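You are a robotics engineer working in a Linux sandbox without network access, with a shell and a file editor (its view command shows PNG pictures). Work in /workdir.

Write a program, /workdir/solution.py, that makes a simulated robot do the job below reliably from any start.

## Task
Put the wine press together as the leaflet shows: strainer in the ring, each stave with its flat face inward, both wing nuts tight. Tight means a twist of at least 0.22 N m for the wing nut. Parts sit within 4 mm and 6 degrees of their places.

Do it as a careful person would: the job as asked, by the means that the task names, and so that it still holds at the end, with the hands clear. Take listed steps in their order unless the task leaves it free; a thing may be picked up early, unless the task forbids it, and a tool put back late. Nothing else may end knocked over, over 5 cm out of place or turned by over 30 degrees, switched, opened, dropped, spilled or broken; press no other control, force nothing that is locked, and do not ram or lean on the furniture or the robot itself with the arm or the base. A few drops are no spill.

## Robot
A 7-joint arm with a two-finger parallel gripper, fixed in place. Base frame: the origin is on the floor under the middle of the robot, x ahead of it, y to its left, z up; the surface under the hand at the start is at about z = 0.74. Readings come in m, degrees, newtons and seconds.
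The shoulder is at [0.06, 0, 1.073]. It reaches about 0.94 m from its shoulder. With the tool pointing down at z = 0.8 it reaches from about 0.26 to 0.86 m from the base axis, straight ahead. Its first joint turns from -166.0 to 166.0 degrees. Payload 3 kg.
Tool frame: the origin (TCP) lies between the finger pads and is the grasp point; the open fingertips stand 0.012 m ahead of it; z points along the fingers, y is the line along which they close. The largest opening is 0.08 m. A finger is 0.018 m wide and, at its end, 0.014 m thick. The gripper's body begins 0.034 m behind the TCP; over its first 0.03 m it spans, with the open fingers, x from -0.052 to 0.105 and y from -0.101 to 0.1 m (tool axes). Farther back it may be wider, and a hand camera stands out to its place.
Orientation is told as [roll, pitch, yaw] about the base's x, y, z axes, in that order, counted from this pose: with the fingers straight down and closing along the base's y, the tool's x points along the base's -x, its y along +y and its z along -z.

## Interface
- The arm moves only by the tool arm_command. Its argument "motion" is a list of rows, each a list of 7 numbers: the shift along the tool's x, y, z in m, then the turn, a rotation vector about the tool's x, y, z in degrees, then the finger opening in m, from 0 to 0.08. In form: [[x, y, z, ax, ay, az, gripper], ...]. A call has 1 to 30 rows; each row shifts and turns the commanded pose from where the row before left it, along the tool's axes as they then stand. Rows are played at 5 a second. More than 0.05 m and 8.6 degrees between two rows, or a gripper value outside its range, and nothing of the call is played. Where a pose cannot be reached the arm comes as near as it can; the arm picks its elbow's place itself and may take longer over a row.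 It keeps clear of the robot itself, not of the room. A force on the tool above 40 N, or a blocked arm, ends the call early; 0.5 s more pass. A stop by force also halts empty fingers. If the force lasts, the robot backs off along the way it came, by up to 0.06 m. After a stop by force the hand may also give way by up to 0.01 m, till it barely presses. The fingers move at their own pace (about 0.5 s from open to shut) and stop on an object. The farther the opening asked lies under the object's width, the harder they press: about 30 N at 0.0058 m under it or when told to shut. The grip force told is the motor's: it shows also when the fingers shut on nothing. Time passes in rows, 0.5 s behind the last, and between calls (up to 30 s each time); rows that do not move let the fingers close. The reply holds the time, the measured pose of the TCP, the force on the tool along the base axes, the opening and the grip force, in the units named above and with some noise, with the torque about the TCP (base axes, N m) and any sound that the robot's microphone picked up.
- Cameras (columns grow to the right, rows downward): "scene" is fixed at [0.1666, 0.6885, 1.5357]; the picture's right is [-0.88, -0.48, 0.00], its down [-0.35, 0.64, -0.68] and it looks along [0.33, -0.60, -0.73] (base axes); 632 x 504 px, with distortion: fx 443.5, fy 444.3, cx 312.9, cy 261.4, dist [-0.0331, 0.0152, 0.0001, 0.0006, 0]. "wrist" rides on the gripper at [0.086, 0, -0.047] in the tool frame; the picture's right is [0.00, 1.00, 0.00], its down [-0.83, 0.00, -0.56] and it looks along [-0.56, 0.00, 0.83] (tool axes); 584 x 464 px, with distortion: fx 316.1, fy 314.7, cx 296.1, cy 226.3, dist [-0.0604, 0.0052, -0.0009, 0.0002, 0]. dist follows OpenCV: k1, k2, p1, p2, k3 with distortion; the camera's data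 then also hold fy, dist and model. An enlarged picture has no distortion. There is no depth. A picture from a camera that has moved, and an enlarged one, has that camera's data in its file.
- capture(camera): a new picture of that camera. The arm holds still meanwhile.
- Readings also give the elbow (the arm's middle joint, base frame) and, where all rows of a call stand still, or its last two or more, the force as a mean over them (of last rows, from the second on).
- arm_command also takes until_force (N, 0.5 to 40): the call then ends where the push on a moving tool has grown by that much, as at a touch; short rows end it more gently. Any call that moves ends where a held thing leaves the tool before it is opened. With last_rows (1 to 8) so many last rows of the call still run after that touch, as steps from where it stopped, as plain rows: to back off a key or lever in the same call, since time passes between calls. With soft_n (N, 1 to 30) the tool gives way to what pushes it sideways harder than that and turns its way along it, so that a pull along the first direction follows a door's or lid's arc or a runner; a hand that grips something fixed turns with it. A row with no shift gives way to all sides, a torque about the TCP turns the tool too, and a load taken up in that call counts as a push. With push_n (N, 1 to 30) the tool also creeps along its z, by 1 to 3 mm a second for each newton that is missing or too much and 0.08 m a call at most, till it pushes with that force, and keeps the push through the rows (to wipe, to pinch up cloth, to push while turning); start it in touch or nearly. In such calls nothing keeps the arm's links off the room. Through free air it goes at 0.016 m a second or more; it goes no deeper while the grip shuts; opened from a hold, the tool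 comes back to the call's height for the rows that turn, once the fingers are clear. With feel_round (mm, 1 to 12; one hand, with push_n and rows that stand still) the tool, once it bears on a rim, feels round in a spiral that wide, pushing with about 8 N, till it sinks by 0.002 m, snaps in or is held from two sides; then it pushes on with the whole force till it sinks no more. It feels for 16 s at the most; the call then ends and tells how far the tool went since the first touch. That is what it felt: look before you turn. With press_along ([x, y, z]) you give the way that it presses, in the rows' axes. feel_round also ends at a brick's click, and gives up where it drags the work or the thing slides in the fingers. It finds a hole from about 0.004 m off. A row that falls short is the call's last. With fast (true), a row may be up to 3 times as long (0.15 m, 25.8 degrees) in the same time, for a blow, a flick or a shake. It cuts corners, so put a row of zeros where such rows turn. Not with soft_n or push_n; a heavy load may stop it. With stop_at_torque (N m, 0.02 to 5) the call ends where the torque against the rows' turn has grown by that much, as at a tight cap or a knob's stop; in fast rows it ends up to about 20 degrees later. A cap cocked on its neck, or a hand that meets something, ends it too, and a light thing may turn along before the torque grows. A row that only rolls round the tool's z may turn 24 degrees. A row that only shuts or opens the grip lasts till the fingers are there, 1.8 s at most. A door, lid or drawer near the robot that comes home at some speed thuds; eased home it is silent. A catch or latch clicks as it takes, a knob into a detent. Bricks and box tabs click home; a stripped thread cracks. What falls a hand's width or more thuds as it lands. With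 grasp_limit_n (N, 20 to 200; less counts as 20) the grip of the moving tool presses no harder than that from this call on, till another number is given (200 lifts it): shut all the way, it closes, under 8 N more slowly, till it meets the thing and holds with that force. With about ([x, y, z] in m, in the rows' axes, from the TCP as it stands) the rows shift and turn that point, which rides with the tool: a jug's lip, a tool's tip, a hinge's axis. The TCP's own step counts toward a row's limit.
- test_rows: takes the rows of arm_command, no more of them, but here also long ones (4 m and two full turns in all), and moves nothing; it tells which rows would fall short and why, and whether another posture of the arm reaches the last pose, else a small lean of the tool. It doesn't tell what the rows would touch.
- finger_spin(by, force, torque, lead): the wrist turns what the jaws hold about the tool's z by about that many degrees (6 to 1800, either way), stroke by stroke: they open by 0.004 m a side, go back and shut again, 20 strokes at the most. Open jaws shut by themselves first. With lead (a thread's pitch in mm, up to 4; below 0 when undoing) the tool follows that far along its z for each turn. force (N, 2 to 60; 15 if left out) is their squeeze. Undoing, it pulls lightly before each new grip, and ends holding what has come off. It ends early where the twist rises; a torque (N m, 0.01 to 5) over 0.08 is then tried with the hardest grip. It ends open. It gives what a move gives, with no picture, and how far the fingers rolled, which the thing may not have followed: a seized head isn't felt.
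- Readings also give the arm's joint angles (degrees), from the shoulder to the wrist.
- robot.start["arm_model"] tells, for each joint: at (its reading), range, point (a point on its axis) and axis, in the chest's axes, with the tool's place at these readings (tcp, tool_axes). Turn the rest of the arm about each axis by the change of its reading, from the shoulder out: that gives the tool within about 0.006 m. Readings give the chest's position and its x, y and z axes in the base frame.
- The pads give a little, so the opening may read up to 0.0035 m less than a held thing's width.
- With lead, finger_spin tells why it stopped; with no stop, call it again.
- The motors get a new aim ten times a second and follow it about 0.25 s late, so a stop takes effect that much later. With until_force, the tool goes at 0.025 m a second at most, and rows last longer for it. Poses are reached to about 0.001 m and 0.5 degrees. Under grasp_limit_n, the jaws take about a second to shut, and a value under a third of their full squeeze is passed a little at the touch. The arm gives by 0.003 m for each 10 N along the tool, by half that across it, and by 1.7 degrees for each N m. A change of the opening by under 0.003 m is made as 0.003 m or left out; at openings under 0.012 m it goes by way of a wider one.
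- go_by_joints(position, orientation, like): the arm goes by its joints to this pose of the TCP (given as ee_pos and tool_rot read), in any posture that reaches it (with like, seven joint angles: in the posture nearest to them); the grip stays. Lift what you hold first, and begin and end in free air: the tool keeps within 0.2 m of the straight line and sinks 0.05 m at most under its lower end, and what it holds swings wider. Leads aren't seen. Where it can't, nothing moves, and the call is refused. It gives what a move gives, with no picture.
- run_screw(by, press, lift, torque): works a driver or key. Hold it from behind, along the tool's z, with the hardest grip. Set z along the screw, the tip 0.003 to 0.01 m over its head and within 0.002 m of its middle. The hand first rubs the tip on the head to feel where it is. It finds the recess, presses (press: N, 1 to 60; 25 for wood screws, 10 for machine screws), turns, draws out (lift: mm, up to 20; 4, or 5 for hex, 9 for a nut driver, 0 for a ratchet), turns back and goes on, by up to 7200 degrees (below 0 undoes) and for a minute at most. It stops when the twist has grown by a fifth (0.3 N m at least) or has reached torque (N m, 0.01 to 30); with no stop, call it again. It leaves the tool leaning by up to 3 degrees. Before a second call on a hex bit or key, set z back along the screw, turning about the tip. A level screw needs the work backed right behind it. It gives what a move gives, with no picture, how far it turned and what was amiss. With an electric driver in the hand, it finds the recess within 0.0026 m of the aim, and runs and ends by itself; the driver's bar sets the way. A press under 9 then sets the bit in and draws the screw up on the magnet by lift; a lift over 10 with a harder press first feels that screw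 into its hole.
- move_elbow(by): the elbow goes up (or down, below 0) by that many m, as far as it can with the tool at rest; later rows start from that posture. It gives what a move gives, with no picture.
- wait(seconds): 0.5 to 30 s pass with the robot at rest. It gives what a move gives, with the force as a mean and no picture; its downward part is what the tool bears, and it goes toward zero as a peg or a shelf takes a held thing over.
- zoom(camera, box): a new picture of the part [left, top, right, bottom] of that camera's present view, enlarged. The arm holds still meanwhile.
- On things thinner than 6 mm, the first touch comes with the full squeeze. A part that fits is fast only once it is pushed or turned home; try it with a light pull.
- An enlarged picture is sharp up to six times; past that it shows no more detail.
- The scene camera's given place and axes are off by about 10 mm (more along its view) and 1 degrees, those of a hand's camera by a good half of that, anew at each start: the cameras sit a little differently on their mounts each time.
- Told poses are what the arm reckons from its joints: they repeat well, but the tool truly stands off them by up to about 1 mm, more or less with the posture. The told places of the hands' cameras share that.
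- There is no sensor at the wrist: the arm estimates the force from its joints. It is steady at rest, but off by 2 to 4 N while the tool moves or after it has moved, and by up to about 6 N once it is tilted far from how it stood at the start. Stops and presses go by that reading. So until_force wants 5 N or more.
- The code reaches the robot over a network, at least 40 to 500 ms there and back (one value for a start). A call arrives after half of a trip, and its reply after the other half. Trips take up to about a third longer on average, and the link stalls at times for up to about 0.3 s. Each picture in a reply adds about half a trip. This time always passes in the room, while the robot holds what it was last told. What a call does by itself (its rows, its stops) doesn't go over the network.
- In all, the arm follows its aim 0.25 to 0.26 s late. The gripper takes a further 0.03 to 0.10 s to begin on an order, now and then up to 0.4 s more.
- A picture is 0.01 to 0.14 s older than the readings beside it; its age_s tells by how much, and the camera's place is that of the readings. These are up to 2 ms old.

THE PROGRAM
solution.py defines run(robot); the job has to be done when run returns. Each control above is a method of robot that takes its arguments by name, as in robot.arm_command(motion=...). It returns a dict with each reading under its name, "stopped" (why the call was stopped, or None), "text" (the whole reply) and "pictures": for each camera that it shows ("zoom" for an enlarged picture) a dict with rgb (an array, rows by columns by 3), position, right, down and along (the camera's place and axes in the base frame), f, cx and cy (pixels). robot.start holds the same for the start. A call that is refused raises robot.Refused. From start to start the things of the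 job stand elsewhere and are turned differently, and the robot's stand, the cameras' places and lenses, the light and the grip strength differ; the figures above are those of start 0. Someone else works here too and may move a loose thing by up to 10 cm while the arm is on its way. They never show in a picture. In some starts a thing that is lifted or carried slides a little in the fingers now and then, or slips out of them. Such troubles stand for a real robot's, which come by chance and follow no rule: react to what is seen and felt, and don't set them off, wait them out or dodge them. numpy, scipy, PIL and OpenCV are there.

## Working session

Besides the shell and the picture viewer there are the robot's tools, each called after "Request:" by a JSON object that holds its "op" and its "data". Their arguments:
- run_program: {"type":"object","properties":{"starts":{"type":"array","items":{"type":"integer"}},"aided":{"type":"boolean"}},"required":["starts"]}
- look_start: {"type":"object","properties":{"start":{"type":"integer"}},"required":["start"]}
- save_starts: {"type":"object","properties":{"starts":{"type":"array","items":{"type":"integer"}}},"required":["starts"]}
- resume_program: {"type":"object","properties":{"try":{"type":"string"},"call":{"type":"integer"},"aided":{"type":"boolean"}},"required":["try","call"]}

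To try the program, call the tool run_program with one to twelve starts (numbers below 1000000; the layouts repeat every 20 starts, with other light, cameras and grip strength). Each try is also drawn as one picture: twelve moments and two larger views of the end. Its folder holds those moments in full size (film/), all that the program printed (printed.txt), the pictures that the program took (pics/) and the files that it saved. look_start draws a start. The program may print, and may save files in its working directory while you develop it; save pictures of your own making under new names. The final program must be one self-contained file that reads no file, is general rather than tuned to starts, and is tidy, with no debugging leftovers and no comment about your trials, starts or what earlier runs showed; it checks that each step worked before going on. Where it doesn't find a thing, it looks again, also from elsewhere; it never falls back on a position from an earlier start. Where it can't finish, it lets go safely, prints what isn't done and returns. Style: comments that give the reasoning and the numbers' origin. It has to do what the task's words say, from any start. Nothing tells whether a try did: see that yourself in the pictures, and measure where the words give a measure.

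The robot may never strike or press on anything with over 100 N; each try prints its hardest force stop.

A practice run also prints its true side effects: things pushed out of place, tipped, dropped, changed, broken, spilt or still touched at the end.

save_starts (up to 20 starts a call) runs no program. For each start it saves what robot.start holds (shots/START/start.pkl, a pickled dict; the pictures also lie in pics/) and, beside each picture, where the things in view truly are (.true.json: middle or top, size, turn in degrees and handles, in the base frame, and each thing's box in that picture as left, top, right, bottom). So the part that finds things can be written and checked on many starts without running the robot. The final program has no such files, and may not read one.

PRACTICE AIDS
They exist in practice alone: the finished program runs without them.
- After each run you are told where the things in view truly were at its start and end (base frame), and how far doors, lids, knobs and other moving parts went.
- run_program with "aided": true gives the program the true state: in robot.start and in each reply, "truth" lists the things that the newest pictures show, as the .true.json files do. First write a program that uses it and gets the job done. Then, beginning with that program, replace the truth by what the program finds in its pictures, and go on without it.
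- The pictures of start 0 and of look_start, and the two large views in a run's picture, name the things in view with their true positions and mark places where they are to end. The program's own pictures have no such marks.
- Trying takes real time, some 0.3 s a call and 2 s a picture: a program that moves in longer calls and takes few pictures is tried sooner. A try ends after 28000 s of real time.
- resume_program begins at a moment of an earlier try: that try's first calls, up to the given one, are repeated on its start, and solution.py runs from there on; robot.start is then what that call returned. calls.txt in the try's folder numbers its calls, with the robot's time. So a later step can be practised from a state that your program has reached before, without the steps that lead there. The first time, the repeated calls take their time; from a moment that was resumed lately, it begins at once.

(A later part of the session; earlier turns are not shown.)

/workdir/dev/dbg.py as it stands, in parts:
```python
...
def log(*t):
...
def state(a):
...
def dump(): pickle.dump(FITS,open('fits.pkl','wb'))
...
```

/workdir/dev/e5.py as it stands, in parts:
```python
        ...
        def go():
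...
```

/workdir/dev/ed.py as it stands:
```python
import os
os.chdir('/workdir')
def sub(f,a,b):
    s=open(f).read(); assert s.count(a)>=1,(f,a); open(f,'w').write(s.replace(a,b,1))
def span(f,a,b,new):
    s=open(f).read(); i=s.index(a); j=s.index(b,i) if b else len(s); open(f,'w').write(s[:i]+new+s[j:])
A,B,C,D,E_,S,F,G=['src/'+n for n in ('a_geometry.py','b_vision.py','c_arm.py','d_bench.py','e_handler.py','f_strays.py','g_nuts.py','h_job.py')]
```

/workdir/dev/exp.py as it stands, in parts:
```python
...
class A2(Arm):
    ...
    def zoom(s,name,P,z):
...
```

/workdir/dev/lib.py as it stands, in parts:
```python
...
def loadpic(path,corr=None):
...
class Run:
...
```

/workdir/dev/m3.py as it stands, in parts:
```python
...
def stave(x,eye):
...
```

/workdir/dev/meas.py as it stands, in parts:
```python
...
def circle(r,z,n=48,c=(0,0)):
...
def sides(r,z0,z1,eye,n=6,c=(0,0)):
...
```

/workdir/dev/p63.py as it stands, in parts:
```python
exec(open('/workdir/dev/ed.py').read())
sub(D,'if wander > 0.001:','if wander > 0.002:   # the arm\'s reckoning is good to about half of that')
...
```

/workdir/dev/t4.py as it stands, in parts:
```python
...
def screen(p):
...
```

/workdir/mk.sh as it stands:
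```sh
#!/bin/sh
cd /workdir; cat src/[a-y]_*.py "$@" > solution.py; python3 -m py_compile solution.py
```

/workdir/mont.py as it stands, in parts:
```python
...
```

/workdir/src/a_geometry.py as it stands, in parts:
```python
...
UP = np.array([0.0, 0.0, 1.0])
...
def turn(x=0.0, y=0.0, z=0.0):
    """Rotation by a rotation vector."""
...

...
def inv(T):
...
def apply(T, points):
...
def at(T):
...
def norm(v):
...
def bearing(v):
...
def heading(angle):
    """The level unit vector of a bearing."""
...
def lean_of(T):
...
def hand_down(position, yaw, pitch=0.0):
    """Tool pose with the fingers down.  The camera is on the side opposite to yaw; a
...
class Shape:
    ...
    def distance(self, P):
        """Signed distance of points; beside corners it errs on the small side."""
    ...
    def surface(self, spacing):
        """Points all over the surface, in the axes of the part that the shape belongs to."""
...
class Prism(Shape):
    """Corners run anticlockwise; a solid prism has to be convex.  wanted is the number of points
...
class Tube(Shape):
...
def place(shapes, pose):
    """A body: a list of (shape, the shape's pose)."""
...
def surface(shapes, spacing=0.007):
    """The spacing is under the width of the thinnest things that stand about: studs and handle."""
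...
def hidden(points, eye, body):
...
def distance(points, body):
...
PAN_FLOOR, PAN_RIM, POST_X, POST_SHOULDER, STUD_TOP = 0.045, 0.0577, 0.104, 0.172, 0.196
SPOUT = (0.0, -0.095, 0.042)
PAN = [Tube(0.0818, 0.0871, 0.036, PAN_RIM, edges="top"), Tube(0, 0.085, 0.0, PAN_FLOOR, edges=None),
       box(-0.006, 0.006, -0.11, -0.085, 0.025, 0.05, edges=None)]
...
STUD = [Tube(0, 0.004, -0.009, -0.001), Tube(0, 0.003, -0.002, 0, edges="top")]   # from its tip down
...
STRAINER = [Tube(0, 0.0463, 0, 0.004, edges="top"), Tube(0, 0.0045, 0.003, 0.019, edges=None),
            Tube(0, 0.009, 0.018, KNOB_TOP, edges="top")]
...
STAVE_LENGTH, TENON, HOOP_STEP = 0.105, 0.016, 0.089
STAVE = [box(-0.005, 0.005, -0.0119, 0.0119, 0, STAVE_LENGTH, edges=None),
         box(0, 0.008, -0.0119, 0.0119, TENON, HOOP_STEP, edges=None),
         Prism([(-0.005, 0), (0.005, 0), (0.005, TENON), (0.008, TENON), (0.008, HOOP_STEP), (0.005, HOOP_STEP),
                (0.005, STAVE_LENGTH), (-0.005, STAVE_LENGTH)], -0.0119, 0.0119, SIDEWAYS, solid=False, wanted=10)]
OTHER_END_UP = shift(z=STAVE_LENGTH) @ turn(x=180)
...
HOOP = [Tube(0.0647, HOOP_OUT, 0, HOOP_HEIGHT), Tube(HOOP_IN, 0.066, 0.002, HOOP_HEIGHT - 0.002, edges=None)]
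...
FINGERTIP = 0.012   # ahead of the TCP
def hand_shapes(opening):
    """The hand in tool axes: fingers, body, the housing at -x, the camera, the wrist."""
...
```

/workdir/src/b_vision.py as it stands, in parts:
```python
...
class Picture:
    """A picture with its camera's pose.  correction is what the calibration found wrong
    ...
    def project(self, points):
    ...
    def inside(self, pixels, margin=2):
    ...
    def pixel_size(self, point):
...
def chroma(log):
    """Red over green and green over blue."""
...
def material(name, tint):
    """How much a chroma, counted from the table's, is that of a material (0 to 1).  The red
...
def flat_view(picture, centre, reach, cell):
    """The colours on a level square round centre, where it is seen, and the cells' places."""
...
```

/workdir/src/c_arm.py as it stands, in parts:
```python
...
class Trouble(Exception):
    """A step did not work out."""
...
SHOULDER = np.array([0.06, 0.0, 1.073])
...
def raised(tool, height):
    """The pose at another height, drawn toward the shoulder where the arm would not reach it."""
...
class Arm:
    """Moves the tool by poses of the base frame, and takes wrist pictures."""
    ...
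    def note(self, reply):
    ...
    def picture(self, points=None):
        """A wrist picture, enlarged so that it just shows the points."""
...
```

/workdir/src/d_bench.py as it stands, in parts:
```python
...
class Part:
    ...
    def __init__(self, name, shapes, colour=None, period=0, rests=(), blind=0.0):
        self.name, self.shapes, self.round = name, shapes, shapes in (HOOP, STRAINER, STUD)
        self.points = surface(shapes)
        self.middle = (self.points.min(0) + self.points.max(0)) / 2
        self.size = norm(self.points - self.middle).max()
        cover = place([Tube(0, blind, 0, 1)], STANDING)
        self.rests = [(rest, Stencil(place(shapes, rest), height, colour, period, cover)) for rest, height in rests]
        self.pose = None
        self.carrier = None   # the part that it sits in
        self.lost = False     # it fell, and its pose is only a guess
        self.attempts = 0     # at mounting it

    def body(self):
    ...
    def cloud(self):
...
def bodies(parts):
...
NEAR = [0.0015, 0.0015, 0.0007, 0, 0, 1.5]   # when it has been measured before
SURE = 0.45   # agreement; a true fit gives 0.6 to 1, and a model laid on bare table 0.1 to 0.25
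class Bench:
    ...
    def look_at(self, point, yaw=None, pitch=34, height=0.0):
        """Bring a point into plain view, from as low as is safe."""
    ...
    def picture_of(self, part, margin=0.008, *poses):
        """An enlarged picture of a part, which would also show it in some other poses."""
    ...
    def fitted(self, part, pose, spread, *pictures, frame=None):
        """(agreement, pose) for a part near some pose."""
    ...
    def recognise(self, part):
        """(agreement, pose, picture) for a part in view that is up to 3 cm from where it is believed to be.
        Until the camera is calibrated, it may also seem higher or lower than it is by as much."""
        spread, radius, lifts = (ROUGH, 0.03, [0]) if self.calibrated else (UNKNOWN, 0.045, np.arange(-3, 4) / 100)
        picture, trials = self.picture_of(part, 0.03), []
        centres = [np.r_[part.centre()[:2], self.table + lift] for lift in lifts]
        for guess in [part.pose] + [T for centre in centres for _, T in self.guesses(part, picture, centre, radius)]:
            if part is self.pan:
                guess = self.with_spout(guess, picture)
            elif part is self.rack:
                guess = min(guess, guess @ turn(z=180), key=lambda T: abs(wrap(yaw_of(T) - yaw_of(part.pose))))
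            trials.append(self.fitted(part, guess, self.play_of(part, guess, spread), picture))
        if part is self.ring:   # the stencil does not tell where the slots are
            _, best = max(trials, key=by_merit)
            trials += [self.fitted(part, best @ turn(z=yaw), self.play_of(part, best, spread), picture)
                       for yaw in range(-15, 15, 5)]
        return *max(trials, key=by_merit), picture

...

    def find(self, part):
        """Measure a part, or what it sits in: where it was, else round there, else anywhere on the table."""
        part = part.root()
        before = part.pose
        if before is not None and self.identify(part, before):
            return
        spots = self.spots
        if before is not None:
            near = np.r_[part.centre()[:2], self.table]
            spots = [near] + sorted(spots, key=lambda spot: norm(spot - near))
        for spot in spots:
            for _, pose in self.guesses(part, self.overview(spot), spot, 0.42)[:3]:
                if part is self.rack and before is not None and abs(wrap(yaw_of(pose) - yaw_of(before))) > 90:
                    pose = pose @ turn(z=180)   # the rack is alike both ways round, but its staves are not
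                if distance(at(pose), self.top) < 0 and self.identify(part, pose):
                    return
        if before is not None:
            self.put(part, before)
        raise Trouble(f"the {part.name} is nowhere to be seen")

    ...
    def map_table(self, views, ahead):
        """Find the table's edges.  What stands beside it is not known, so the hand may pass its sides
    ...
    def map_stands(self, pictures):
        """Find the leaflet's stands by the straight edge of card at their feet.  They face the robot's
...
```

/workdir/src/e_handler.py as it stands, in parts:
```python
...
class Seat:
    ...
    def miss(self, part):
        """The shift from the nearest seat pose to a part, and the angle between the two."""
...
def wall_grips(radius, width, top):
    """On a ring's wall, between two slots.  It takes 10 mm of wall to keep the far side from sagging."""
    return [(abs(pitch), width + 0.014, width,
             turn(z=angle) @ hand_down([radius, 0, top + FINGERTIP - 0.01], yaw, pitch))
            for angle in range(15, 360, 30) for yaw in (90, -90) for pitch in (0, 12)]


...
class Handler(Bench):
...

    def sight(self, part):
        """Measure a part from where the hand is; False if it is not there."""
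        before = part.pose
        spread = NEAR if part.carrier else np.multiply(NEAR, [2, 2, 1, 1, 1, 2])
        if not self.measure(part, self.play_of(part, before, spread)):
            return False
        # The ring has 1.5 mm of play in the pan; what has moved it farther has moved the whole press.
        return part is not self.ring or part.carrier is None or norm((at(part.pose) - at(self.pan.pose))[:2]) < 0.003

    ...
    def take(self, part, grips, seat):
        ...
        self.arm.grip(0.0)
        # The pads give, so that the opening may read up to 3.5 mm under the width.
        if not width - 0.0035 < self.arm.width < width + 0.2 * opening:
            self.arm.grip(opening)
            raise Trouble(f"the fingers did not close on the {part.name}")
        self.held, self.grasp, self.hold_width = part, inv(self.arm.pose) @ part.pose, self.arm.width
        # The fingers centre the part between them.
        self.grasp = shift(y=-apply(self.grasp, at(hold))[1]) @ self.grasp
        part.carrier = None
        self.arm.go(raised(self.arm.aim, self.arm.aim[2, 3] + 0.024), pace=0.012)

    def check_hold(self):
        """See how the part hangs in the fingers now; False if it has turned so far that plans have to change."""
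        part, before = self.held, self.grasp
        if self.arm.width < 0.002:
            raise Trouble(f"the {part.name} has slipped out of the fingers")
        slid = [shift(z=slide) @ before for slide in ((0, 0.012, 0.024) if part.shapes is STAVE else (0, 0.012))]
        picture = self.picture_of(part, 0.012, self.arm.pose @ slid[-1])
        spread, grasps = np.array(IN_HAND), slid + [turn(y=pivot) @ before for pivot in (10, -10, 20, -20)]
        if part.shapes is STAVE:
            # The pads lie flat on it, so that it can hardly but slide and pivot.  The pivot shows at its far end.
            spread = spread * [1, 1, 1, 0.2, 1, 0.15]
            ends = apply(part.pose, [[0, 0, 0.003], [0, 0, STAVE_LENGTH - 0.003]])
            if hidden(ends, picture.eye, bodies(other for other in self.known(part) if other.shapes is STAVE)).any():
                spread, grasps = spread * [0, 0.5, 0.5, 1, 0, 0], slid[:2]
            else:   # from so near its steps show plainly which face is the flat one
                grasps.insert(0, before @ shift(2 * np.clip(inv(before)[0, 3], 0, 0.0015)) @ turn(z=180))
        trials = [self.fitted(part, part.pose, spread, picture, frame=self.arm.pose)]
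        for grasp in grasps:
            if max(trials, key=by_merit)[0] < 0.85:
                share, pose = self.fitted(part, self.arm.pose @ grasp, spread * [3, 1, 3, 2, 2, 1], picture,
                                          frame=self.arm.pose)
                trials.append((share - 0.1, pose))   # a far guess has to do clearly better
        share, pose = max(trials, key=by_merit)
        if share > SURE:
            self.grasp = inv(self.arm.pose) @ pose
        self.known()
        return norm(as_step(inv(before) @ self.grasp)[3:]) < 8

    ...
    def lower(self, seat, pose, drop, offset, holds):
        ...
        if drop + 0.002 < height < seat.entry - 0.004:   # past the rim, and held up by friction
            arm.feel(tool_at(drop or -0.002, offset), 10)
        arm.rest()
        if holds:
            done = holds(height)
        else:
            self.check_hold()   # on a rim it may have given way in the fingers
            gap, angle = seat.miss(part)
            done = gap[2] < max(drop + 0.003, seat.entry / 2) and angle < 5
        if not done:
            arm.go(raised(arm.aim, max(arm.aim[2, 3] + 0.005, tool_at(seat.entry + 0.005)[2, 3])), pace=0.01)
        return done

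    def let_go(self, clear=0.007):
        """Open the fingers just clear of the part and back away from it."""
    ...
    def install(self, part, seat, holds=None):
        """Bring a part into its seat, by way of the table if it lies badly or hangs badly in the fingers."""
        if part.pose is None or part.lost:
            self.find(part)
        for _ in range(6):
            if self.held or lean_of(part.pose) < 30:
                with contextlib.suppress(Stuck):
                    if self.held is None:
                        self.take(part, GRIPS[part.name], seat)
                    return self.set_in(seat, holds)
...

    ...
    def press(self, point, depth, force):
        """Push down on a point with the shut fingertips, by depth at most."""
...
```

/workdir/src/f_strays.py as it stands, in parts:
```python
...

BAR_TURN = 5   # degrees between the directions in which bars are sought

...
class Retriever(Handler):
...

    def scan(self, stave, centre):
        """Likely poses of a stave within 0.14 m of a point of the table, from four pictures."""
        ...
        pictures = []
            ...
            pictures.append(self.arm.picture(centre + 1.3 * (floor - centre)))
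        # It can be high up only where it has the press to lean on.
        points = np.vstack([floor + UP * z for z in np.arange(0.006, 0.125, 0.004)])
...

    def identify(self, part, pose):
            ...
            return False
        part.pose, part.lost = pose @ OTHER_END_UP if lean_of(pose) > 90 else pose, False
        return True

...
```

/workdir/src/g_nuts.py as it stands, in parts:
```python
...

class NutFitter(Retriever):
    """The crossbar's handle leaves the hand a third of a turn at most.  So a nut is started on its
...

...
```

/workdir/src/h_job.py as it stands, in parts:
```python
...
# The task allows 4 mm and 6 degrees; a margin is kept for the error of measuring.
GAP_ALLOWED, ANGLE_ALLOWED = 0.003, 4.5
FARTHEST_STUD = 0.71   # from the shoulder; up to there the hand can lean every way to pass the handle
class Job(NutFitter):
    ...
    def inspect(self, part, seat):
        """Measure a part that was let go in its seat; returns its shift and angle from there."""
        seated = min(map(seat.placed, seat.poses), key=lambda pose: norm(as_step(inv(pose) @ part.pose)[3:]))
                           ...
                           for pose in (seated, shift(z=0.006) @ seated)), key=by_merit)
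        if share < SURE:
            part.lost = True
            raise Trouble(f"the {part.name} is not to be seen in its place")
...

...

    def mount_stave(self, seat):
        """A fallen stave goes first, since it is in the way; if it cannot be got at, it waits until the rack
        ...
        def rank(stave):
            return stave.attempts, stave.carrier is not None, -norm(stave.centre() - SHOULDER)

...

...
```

```bash
cd /workdir; cat > /tmp/e1.py <<'P'
exec(open('/workdir/dev/ed.py').read())
# pan underside
sub(A,"Tube(0, 0.085, 0.0, PAN_FLOOR, edges=None)","Tube(0, 0.085, 0.034, PAN_FLOOR, edges=None)")
# flags
sub(D,"""        self.lost = False     # it fell, and its pose is only a guess
""","""        self.lost = False     # it fell, and its pose is only a guess
        self.askew = False    # it may lie anyhow, so that it had to be measured from several sides
""")
sub(D,'''        for guess in [part.pose] +''','''        for guess in [part.pose] +''')
# ring
sub(E_,'''    """On a ring's wall, between two slots.  It takes 10 mm of wall to keep the far side from sagging."""
    return [(abs(pitch), width + 0.014, width,
             turn(z=angle) @ hand_down([radius, 0, top + FINGERTIP - 0.01], yaw, pitch))
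            for angle in range(15, 360, 30) for yaw in (90, -90) for pitch in (0, 12)]
''','''    """On a ring's wall, between two slots.  It takes 10 mm of wall to keep the far side from sagging; the
    shallow grip is for where something stands close round it."""
    return [(cost + pitch, width + 0.014, width,
             turn(z=angle) @ hand_down([radius, 0, top + FINGERTIP - depth], yaw, pitch))
            for cost, depth in ((0, 0.01), (60, 0.0055)) for angle in range(15, 360, 30) for yaw in (90, -90)
            for pitch in (0, 12)]
''')
sub(E_,'''        if part.shapes is STAVE:
            # The pads lie flat''','''        if part is self.ring:   # a slide along its wall shows only in the slots
            grasps += [before @ turn(z=yaw) for yaw in (4, -4, 8, -8)]
        elif part.shapes is STAVE:
            # The pads lie flat''')
sub(E_,"done = gap[2] < max(drop + 0.003, seat.entry / 2) and angle < 5","done = max(height, gap[2]) < drop + 0.0035 and angle < 5")
sub(E_,'''        part.carrier = None
        self.arm.go(raised(self.arm.aim, self.arm.aim[2, 3] + 0.024), pace=0.012)
''','''        self.lift()
        part.carrier, part.askew = None, False

    def lift(self):
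        self.arm.go(raised(self.arm.aim, self.arm.aim[2, 3] + 0.024), pace=0.012)
''')
sub(E_,'''        self.lift()
        part.carrier, part.askew = None, False
''','''        part.carrier, part.askew = None, False
        self.lift()
''')
sub(E_,'''        before = part.pose
        spread = NEAR if''','''        before = part.pose
        if part.askew:   # one picture cannot improve on the several that found it
            return self.fitted(part, before, [0.0007] * 3 + [0.7] * 3, self.picture_of(part))[0] > SURE
        spread = NEAR if''')
span(S,'''    def sight(self, part):
        """One picture''','    def find(self, part):','')
sub(S,"        part.pose, part.lost = pose @ OTHER_END_UP if lean_of(pose) > 90 else pose, False\n",
 "        part.pose = pose @ OTHER_END_UP if lean_of(pose) > 90 else pose\n        part.lost, part.askew = False, True\n")
sub(E_,'''        if part.pose is None or part.lost:
            self.find(part)
        for _ in range(6):''','''        for _ in range(6):''')
# job
sub(G,"GAP_ALLOWED, ANGLE_ALLOWED = 0.003, 4.5","GAP_ALLOWED, ANGLE_ALLOWED = 0.003, 5.5")
span(G,"        if share < SURE:\n            part.lost","    def mount_stave",'''        # A stave shows 0.7 or more in its slot, but its neighbours' edges alone can lend it 0.55.
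        if share < (0.65 if part.shapes is STAVE else SURE):
            part.lost = True
            raise Trouble(f"the {part.name} is not to be seen in its place")
        part.pose = pose

    def mount(self, part, seat):
        def is_seated():
            gap, angle = seat.miss(part)
            return norm(gap) < GAP_ALLOWED and angle < ANGLE_ALLOWED

        part.attempts += 1
        if part.pose is None or part.lost:
            self.find(part)
        if self.held or not is_seated():
            self.install(part, seat)
            self.let_go()
            self.inspect(part, seat)
        for _ in range(4):
            (_, _, height), _ = seat.miss(part)
            if not is_seated() and 0.001 < height < seat.entry:
                # It hangs on its way down, and is pressed where it stands highest.
                points = part.cloud()
                top = apply(part.pose, STAVE_LENGTH * UP) if part.shapes is STAVE else points[points[:, 2].argmax()]
                self.press(top, height + 0.004, 10)
                self.inspect(part, seat)
        if not is_seated():
            raise Trouble(f"the {part.name} does not sit in its place")
        part.carrier = seat.carrier

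''')
sub(G,'"""Measure a part that was let go in its seat; returns its shift and angle from there."""','"""Measure a part that was let go in its seat."""')
sub(G,"return stave.attempts, stave.carrier","return stave.attempts // 2, stave.carrier")
P
python3 /tmp/e1.py; grep -n "inspect" dev/dbg.py | cut -c1-80
```

```text
53:for _n in ('lay_out','scan','identify','set_down','crank','tighten','see_nut'
55:        if _n in _c.__dict__: wrapm(_c,_n,lambda s,r,dt,*a,_n=_n,**k: log(_n,
```

```bash
cd /workdir; cat > dev/mkstate.py <<'P'
"""mkstate.py run time : state at the last fit before that robot time -> dev/state.py; prints the call to resume at"""
from lib import *
import re,base64
run,t=sys.argv[1],float(sys.argv[2])
R=Run(run)
pics=[int(m[2]) for l in open(R.dir+'/log.txt') if (m:=re.match(r'\s*([\d.]+)\s+fit \S* +pic (\d+)',l)) and float(m[1])<=t]
f=max((f for f in R.fits if f[0]==pics[-1]),key=lambda f:f[3])
ps=[loadpic(x,f[4]) for x in R.files]  if 0 else None
from t4 import screen
wr=[x for x in R.files if x.endswith('_wrist.png')][4:8]
ps=[loadpic(x,f[4]) for x in wr]; [screen(p) for p in ps]
class FA: pass
j=Job(FA()); poses=[(f[1],f[2])]+f[8]
j.table=dict(poses)['pan'][2,3]
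views=[(p,p.eye*[1,1,0]+[0,0,j.table]) for p in ps[:3]]
j.tint=np.median(np.vstack([(lambda c,s,_:chroma(c[s]))(*flat_view(p,s,.15,.01)) for p,s in views]),0)
mid=bearing(ps[1].eye-SHOULDER)
j.map_table(views,mid); j.look_at=lambda *a:None; j.arm.picture=lambda:ps[3]; j.map_stands(ps[:3])
spots=[np.r_[(SHOULDER+r*heading(np.clip(mid+s,-150,150)))[:2],j.table] for s,r in ((-36,.54),(0,.54),(36,.54),(18,.62),(-18,.62))]
plain=lambda body:[(s.corners.tolist(),s.z0,s.z1,T.tolist()) for s,T in body]
mount=inv(f[5])@loadpic(R.files[f[0]-1],f[4]).told
st=dict(poses=[(n,T.tolist()) for n,T in poses],corr=list(map(float,f[4])),mount=mount.tolist(),table=float(j.table),tint=j.tint.tolist(),spots=np.array(spots).tolist(),top=plain(j.top),fixtures=plain(j.fixtures))
open('/workdir/dev/state.py','w').write('\nSTATE=%r\n'%st)
pickle.dump(st,open(f'/workdir/dev/state_{run}.pkl','wb'))
print([ (n,at(T).round(3).tolist()) for n,T in poses if n!='stave'])
print([l.strip() for l in open(R.dir+'/calls.txt') if abs(float(l.split()[1])-t)<3])
P
cat > dev/restore.py <<'P'
def fill(j,st):
    j.table,j.tint,j.spots,j.calibrated=st['table'],np.array(st['tint']),list(np.array(st['spots'])),True
    body=lambda b:[(Prism(c,z0,z1),np.array(T)) for c,z0,z1,T in b]
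    j.top,j.fixtures=body(st['top']),body(st['fixtures'])
    pool=j.loose+j.staves+j.studs
    for n,T in st['poses']: next(p for p in pool if p.name==n and p.pose is None).pose=np.array(T)
    near=lambda a,b,r:norm((at(a.pose)-at(b.pose))[:2])<r
    for p,c in ((j.ring,j.pan),(j.strainer,j.ring),(j.hoop,j.ring),(j.crossbar,j.pan)):
        if near(p,c,.01): p.carrier=c
    for s in j.studs: s.carrier=j.pan
    for s in j.staves: s.carrier=j.ring if near(s,j.ring,.07) else j.rack
    for n in j.nuts:
        n.carrier=next((s for s in j.studs if norm(at(s.pose)-at(n.pose))<.015),None)
    return j
def restore(robot):
    r=robot.capture(camera='wrist'); robot.start.update(pictures=r['pictures']) 
    a=Arm(robot); told=Picture(r['pictures']['wrist']).told
    a.mount=np.array(STATE['mount']); a.correction=np.array(STATE['corr'])
    a.bias=at(told@inv(a.mount))-at(a.pose); a.note(robot.start); a.aim=a.pose; a.opening=round(min(.08,max(a.width,0)),3)
    log('bias',a.bias)
    return fill(Job(a),STATE)
P
grep -n -E "=====|!!|left the tool|identify wing nut.*True" runs/037_start26/log.txt | tail -32 | cut -c1-170; cd dev; python3 mkstate.py 038_start43 1771
```

```text
1349:1700.2 identify wing nut 6s True
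1388:1742.6   STOP 11 {} | p [0.5363 0.4194 0.9974] pol [182.  -1.  21.] F [0.9, -0.7, -1.5] T [0.3, 0.11, -0.15] w 0.0351 stopped in row 7: the held thing left the tool;
1389:1742.6 !! set_in the arm did not get to its aim (stopped in row 7: the held thing left the tool; the commanded pose is now the measured one)
1391:1745.6 ===== wing nut 2 2
1533:1894.9 identify wing nut 4s True
1534:1894.9 identify wing nut 4s True
1535:1894.9 identify wing nut 4s True
1538:1894.9 !! choose no pose of the hand is both in reach and clear
1539:1894.9 !! take no pose of the hand is both in reach and clear
1540:1894.9 !! set_down no pose of the hand is both in reach and clear
1542:1898.9 ===== wing nut 2 3
1562:1901.7 identify wing nut 3s True
1563:1901.7 identify wing nut 3s True
1564:1901.7 identify wing nut 3s True
1567:1901.7 !! choose no pose of the hand is both in reach and clear
1568:1901.7 !! take no pose of the hand is both in reach and clear
1569:1901.7 !! set_down no pose of the hand is both in reach and clear
1571:1905.9 ===== wing nut 2 4
1591:1909.1 identify wing nut 4s True
1592:1909.1 identify wing nut 4s True
1593:1909.1 identify wing nut 4s True
1596:1909.1 !! choose no pose of the hand is both in reach and clear
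1597:1909.1 !! take no pose of the hand is both in reach and clear
1598:1909.1 !! set_down no pose of the hand is both in reach and clear
1600:1913.2 ===== wing nut 2 5
1620:1915.9 identify wing nut 4s True
1621:1915.9 identify wing nut 4s True
1622:1915.9 identify wing nut 4s True
1625:1915.9 !! choose no pose of the hand is both in reach and clear
1626:1915.9 !! take no pose of the hand is both in reach and clear
1627:1915.9 !! set_down no pose of the hand is both in reach and clear
1629:1919.9 ===== wing nut 2 6
[('wing nut', [0.523, 0.22, 0.75]), ('pan', [0.356, 0.377, 0.74]), ('rack', [0.642, 0.243, 0.74]), ('crossbar', [0.355, 0.376, 0.88]), ('hoop', [0.355, 0.376, 0.878]), ('ring', [0.355, 0.377, 0.785]), ('strainer', [0.356, 0.376, 0.784]), ('wing nut', [0.434, 0.309, 0.927]), ('stud', [0.434, 0.309, 0.936]), ('stud', [0.277, 0.445, 0.936])]
['976 1768.6 s arm_command', '977 1770.0 s arm_command', '978 1770.5 s zoom', '979 1773.5 s arm_command']
```

```bash
cd /workdir; git status >/dev/null 2>&1; cat > /tmp/e2.py <<'P'
exec(open('/workdir/dev/ed.py').read())
span(S,"    def scan(self, stave, centre):","        # It can be high up only",'''    def look_round(self, centre, points, height=0.0):
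        """Enlarged pictures of some points, from above and from three sides."""
        pictures = []
        for yaw, pitch in ((0, 34), (-75, 5), (45, 0), (165, 5)):
            self.look_at(centre, bearing(centre - SHOULDER) + yaw, pitch, height)
            pictures.append(self.arm.picture(points))
        return pictures

    def scan(self, stave, centre):
        """Likely poses of a stave within 0.14 m of a point of the table."""
        known, floor = bodies(other for other in self.known(stave) if not other.lost), centre + PATCH
        pictures = self.look_round(centre, centre + 1.3 * PATCH)
''')
sub(S,"BAR_TURN = 5 ","PATCH = np.array([(x, y, 0) for x in range(-140, 141, 4) for y in range(-140, 141, 4)]) / 1000   # that one scan covers\nBAR_TURN = 5 ")
P
python3 /tmp/e2.py
cat > dev/e11.py <<'P'

def run(robot):
    j=restore(robot); out=[]
    nut=next(n for n in j.nuts if n.carrier is None); nut.lost=True
    c=np.array(WHERE); ball=np.vstack([np.eye(3),-np.eye(3)])*.04
    j.arm.opening=0.08
    for centre in (c*[1,1,0]+[.03,-.05,j.table],at(j.pan.pose)):
        top=j.look_round(centre+.06*UP,np.vstack([centre+1.2*PATCH,centre+.7*PATCH+.19*UP]),j.table+.36)
        out.append([(p.n,p.tool) for p in top])
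    out.append([(p.n,p.tool) for p in j.look_round(c,c+ball)])
    pickle.dump(out,open('views.pkl','wb'))
P
echo "WHERE=[0.523,0.22,0.752]" > dev/where.py; ./mk.sh dev/dbg.py dev/state.py dev/restore.py dev/where.py dev/e11.py; grep -E "fit.*wingnut.* 0\.[56]" runs/037_start26/log.txt | tail -3 | cut -c1-170; grep _pan runs/037_start26/log.txt | tail -1 | cut -c1-150
```

```text
1915.9   fit 995_wingnut pic 291  0.29 [ 0.6 -1.9  0. ][ 0.   0.  -2.9] [[0.3643 0.8397 0.7406] yaw -2.9 lean 0.0]
1915.9   fit 1003_wingnut pic 291  0.56 [ 2.6 12.7  0.3][-2.2  9.1 -6.9] [[0.3936 0.8275 0.7505] yaw -45.8 lean 91.2]
1915.9   fit 1005_wingnut pic 291  0.27 [-1.9 12.4  0.6][ 3.4  1.7 -1.2] [[0.4063 0.8178 0.7508] yaw -35.9 lean 92.7]
1735.5   fit 886_pan pic 262  0.89 [-1.  -0.3 -0. ][ 0.  0. -0.] [[0.4586 0.3466 0.7395] yaw -136.6 lean 0.0]
```

Request:
{"op": "resume_program", "data": {"try": "038_start43", "call": 978}}

```text
start 43: the program ran to its end; ended at 1883 s after 64 calls; force stops 0; side effects: none; picture: runs/039_start43/film.png
truly, at the start (base frame, m): press pan middle [0.348, 0.367, 0.838], turned -41.0 degrees; stave ring middle [0.142, 0.472, 0.75], turned 125.0 degrees; round strainer middle [0.503, 0.492, 0.756], turned -24.0 degrees; oak stave middle [0.542, 0.245, 0.798], turned -124.0 degrees; oak stave middle [0.589, 0.214, 0.798], turned -124.0 degrees; oak stave middle [0.636, 0.183, 0.798], turned -124.0 degrees; oak stave middle [0.682, 0.152, 0.798], turned -124.0 degrees; oak stave middle [0.571, 0.288, 0.798], turned -124.0 degrees; oak stave middle [0.618, 0.257, 0.798], turned -124.0 degrees; oak stave middle [0.664, 0.226, 0.798], turned -124.0 degrees; oak stave middle [0.711, 0.195, 0.798], turned -124.0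 degrees; oak stave middle [0.6, 0.331, 0.798], turned -124.0 degrees; oak stave middle [0.646, 0.301, 0.798], turned -124.0 degrees; oak stave middle [0.693, 0.27, 0.798], turned -124.0 degrees; oak stave middle [0.74, 0.239, 0.798], turned -124.0 degrees; basket hoop middle [-0.017, 0.652, 0.749], turned 17.0 degrees
truly, at the end (base frame, m): press pan middle [0.349, 0.367, 0.838], turned -41.0 degrees; stave ring middle [0.356, 0.376, 0.795], turned 109.0 degrees; round strainer middle [0.356, 0.376, 0.801], turned -35.0 degrees; oak stave middle [0.4, 0.338, 0.842], turned -41.0 degrees; oak stave middle [0.375, 0.321, 0.842], turned -71.0 degrees; oak stave middle [0.318, 0.332, 0.842], turned -131.0 degrees; oak stave middle [0.312, 0.414, 0.842], turned 139.0 degrees; oak stave middle [0.345, 0.318, 0.842], turned -100.0 degrees; oak stave middle [0.301, 0.357, 0.842], turned -161.0 degrees; oak stave middle [0.336, 0.431, 0.842], turned 109.0 degrees; oak stave middle [0.394, 0.42, 0.842], turned 49.0 degrees; oak stave middle [0.299, 0.387, 0.842], turned 169.0 degrees; oak stave middle [0.367, 0.433, 0.842], turned 79.0 degrees; oak stave middle [0.411, 0.395, 0.842], turned 19.0 degrees; oak stave middle [0.413, 0.365, 0.842], turned -10.0 degrees; basket hoop middle [0.355, 0.375, 0.887], turned -49.0 degrees
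```

```bash
cd /workdir; grep -E "===== wing nut 2" runs/038_start44/log.txt; cd dev; python3 mkstate.py 038_start44 1670; python3 mkstate.py 037_start26 1743; cd ..; sed -n 1375,1392p runs/037_start26/log.txt | cut -c1-200
```

```text
1682.3 ===== wing nut 2 0
1690.7 ===== wing nut 2 1
1697.6 ===== wing nut 2 2
1705.3 ===== wing nut 2 3
1712.0 ===== wing nut 2 4
1718.5 ===== wing nut 2 5
1724.8 ===== wing nut 2 6
[('wing nut', [0.41, 0.317, 0.926]), ('pan', [0.309, 0.295, 0.739]), ('rack', [0.632, 0.162, 0.741]), ('crossbar', [0.309, 0.296, 0.88]), ('hoop', [0.311, 0.294, 0.878]), ('ring', [0.311, 0.295, 0.785]), ('strainer', [0.31, 0.294, 0.784]), ('wing nut', [0.41, 0.28, 0.75]), ('stud', [0.411, 0.317, 0.935]), ('stud', [0.207, 0.274, 0.935])]
['1192 1668.4 s arm_command', '1193 1670.1 s arm_command', '1194 1671.0 s arm_command', '1195 1672.1 s arm_command']
[('stud', [0.534, 0.418, 0.936]), ('pan', [0.459, 0.347, 0.74]), ('rack', [0.727, 0.28, 0.741]), ('crossbar', [0.459, 0.347, 0.88]), ('hoop', [0.46, 0.347, 0.878]), ('ring', [0.46, 0.347, 0.785]), ('strainer', [0.461, 0.348, 0.785]), ('wing nut', [0.384, 0.275, 0.927]), ('wing nut', [0.534, 0.418, 1.015]), ('stud', [0.384, 0.275, 0.936])]
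['1079 1740.4 s arm_command', '1080 1742.6 s arm_command', '1081 1744.0 s arm_command', '1082 1745.6 s arm_command', '1083 1745.9 s test_rows']
1735.5   fit 878_wingnut pic 261 HELD 0.4 [-0.7 -1.2  5.5][ 1.8 -2.9 -1.2] [[0.5305 0.4145 1.028 ] yaw -29.4 lean 7.8]
1735.5   fit 879_wingnut pic 261 HELD 0.44 [-1.2 -2.6  4.8][ 4.3 -0.4  0.3] [[0.53   0.4131 1.0274] yaw -63.8 lean 6.3]
1735.5   fit 880_wingnut pic 261 HELD 0.58 [-4.4 -6.  -8.8][-10.9  -2.3   3.3] [[0.5357 0.4182 1.0139] yaw -43.8 lean 9.6]
1735.5   fit 881_wingnut pic 261 HELD 0.55 [-2.  -0.5 -7.4][-2.6  1.  -1.6] [[0.5382 0.4237 1.0153] yaw -30.7 lean 17.2]
1735.5   fit 882_wingnut pic 261 HELD 0.48 [-0.1 -2.1 -6.5][-6.9 -3.9  3.1] [[0.54   0.4221 1.0162] yaw -61.5 lean 12.4]
1735.5   fit 883_wingnut pic 261 HELD 0.44 [-5.9 -7.2  6.1][-5.5 -2.2  0.1] [[0.5224 0.4058 1.0301] yaw -45.5 lean 25.6]
1735.5   fit 884_wingnut pic 261 HELD 0.4 [-3.2 -3.9  6.7][-8.  -0.2 -1.6] [[0.5251 0.4091 1.0307] yaw -30.8 lean 27.8]
1735.5   fit 885_wingnut pic 261 HELD 0.41 [-3.8 -2.7  6.4][-4.4  0.4 -0. ] [[0.5246 0.4103 1.0304] yaw -63.5 lean 24.1]
1735.5   fit 886_pan pic 262  0.89 [-1.  -0.3 -0. ][ 0.  0. -0.] [[0.4586 0.3466 0.7395] yaw -136.6 lean 0.0]
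1735.5 review  3s True
1735.5   fit 887_crossbar pic 263  0.81 [-0.3  0.1  0.3][ 0.  -0.  -0.1] [[0.4592 0.3467 0.8804] yaw 42.9 lean 0.0]
1735.5   fit 888_stud pic 264  0.75 [-0.7 -0.3  0. ][-0. -0.  0.] [[0.5344 0.418  0.9358] yaw -136.7 lean 0.0]
1735.5 bring  14s 
1742.6   STOP 11 {} | p [0.5363 0.4194 0.9974] pol [182.  -1.  21.] F [0.9, -0.7, -1.5] T [0.3, 0.11, -0.15] w 0.0351 stopped in row 7: the held thing left the tool; th
1742.6 !! set_in the arm did not get to its aim (stopped in row 7: the held thing left the tool; the commanded pose is now the measured one)
1745.6 recover  2s 
1745.6 ===== wing nut 2 2
1745.6   choose 0.2s cost 0 open 0.000 [[0.59, 147.9, -18.07, -28.8]]
```

```bash
cd /workdir; ls runs/039_start43 runs/039_start43/pics | head -50; cat runs/039_start43/printed.txt; head -3 runs/039_start43/log.txt; python3 mont.py v/a.jpg 4 440 $(ls runs/039_start43/pics/*zoom.png | sort -V | tail -12)
```

```text
runs/039_start43:
calls.txt
film
film.png
log.txt
pics
printed.txt
solution.py
views.pkl

runs/039_start43/pics:
1040_zoom.json
1040_zoom.png
1041_wrist.json
1041_wrist.png
1045_zoom.json
1045_zoom.png
1049_zoom.json
1049_zoom.png
1054_zoom.json
1054_zoom.png
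1058_zoom.json
1058_zoom.png
1062_zoom.json
1062_zoom.png
1066_zoom.json
1066_zoom.png
1074_zoom.json
1074_zoom.png
1078_zoom.json
1078_zoom.png
1087_zoom.json
1087_zoom.png
1092_zoom.json
1092_zoom.png
1101_zoom.json
1101_zoom.png
1105_zoom.json
1105_zoom.png
1770.5 bias [-0.0007  0.0004  0.0002]
1770.5   choose 0.9s cost 0 open 0.080 [[0.56, -0.05, 0.03, 34.0]]
1776.5   choose 0.5s cost 0 open 0.080 [[0.5, -88.03, 5.0, 0.17]]
```

View /workdir/v/a.jpg

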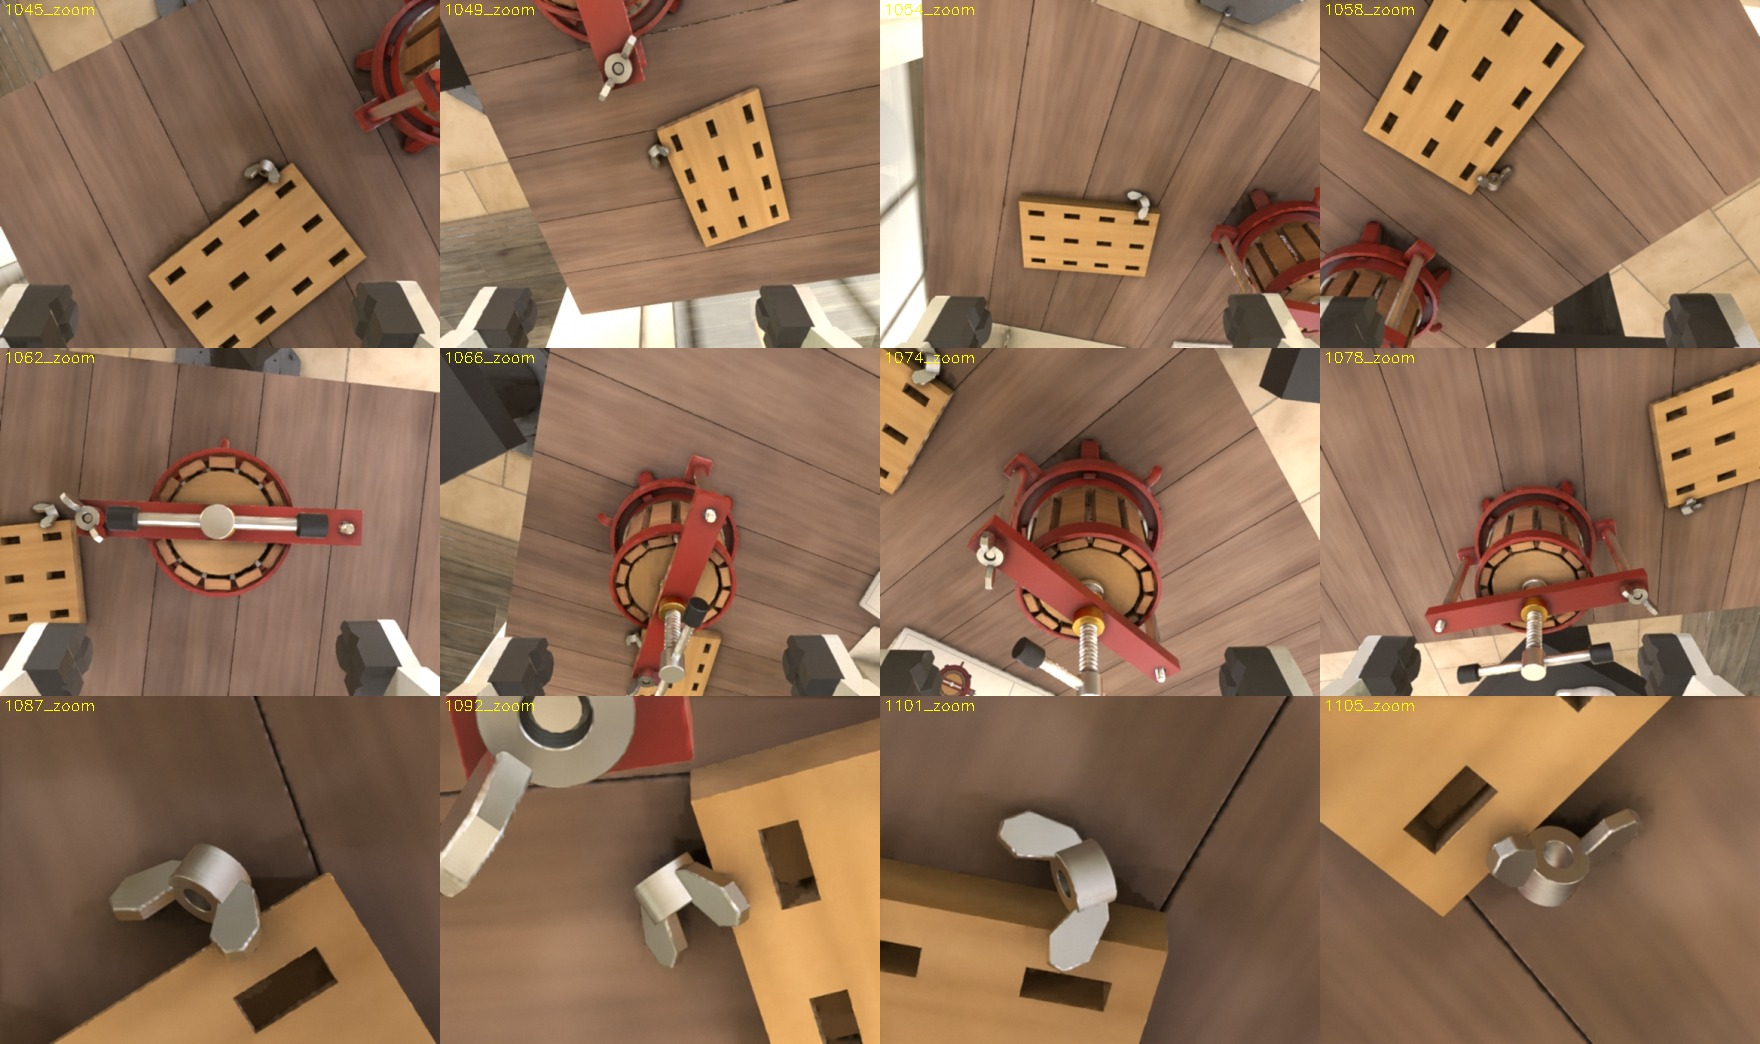

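```bash
cd /workdir; cat > /tmp/e3.py <<'P'
exec(open('/workdir/dev/ed.py').read())
s=open(S).read().rstrip('\n')+'\n'
s+='''

# ----------------------------------------------------------------------- fallen nuts

# The turns in which a nut is tried.  They lie 20 degrees apart, which a fit can bridge.
NUT_TURNS = np.array([turn(z=yaw) @ turn(y=lean) @ turn(z=spin) for lean in range(10, 180, 20)
                      for yaw in np.arange(0, 355, 20 / np.sin(np.radians(lean))) for spin in range(0, 180, 20)])


class NutFinder(Retriever):
    """A nut that slips may roll under the pan's rim, lean on the rack or stay on top of the press."""

    def steel_at(self, nut, pictures, points, blur):
        """How much the pictures show, on average, a patch of steel at each point that is not a known thing's.
        It is told from its surroundings at the scale of blur."""
        others = [other for other in self.known(nut) if not other.lost]
        known = bodies(others)
        steel = [apply(pose @ inv(shape.pose), shape.surface(0.003)) for other in others for shape, pose in other.body()
                 if other.colour == "grey" or isinstance(shape, Tube) and shape.outer < 0.013]
        steel, total, count = np.vstack(steel), 0, 0
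        for picture in pictures:
            size = picture.pixel_size(points.mean(0))
            grey = material("grey", chroma(picture.log) - self.tint)
            for point in steel[~hidden(steel, picture.eye, known)]:
                cv2.circle(grey, picture.project(point).astype(int), int(0.003 / picture.pixel_size(point)), 0, -1)
            grey = cv2.GaussianBlur(grey, (0, 0), blur / size) - cv2.GaussianBlur(grey, (0, 0), 4 * blur / size)
            pixels = picture.project(points)
            seen = picture.inside(pixels) & ~hidden(points, picture.eye, known + picture.screen)
            total, count = total + seen * grey[tuple(pixels.clip(0, picture.size - 1).astype(int).T[::-1])], count + seen
        return total / np.maximum(count, 2.5)
'''
open(S,'w').write(s)
sub(D,"self.name, self.shapes, self.round = name, shapes, shapes in (HOOP, STRAINER, STUD)","self.name, self.shapes, self.colour, self.round = name, shapes, colour, shapes in (HOOP, STRAINER, STUD)")
sub(F,"class NutFitter(Retriever)","class NutFitter(NutFinder)")
P
python3 /tmp/e3.py
cat > dev/t60.py <<'P'
from lib import *
import time
exec(open('/workdir/dev/restore.py').read())
class FA:
    pose=np.eye(4)
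def load(run,st):
    d=glob.glob(f'/workdir/runs/{run}*')[0]; st=pickle.load(open(f'/workdir/dev/state_{st}.pkl','rb'))
    j=fill(Job(FA()),st); files=sorted(glob.glob(d+'/pics/*zoom.png'),key=lambda f:int(f.split('/')[-1].split('_')[0]))[1:]
    out=[]
    for g in pickle.load(open(d+'/views.pkl','rb')):
        ps=[]
        for n,tool in g:
            p=loadpic(files[n-1],st['corr']); p.screen=place(hand_shapes(.08)[:4],tool); ps.append(p)
        out.append(ps)
    return j,out
if __name__=='__main__':
    j,groups=load('039','038_start43'); nut=j.nuts[0]; nut.lost=True
    for centre,ps in zip((np.array([.553,.17,j.table]),at(j.pan.pose)),groups):
        t=time.time()
        pts=np.vstack([centre+PATCH+UP*z for z in np.arange(.008,.21,.004)])
        gap=np.minimum(distance(pts,bodies(j.known(nut))),pts[:,2]-j.table); pts=pts[(gap>.003)&(gap<.02)]
        print(len(pts),time.time()-t)
        s=j.steel_at(nut,ps,pts,.008); print(time.time()-t)
        for _ in range(4):
            i=s.argmax(); print(pts[i],s[i].round(3)); s[norm(pts-pts[i])<.03]=-1
    ims=[np.dstack([material('grey',chroma(p.log)-j.tint)*255]*3).astype(np.uint8) for g in groups for p in g]
    cv2.imwrite('/workdir/v/a.jpg',cv2.resize(np.vstack([np.hstack(ims[i:i+4]) for i in (0,4,8)]),None,fx=.7,fy=.7))
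P
cd dev; python3 t60.py
```

```text
22348 1.439958095550537
3.1687002182006836
[0.529  0.222  0.7596] 0.412
[0.537  0.194  0.7516] 0.128
[0.433  0.29   0.9396] 0.084
[0.421  0.246  0.7516] 0.041
73676 1.46044921875
5.392662763595581
[0.3675 0.3327 0.9436] 0.147
[0.4595 0.2847 0.9316] 0.142
[0.4315 0.2887 0.8716] 0.125
[0.3315 0.3007 0.9076] 0.117
```

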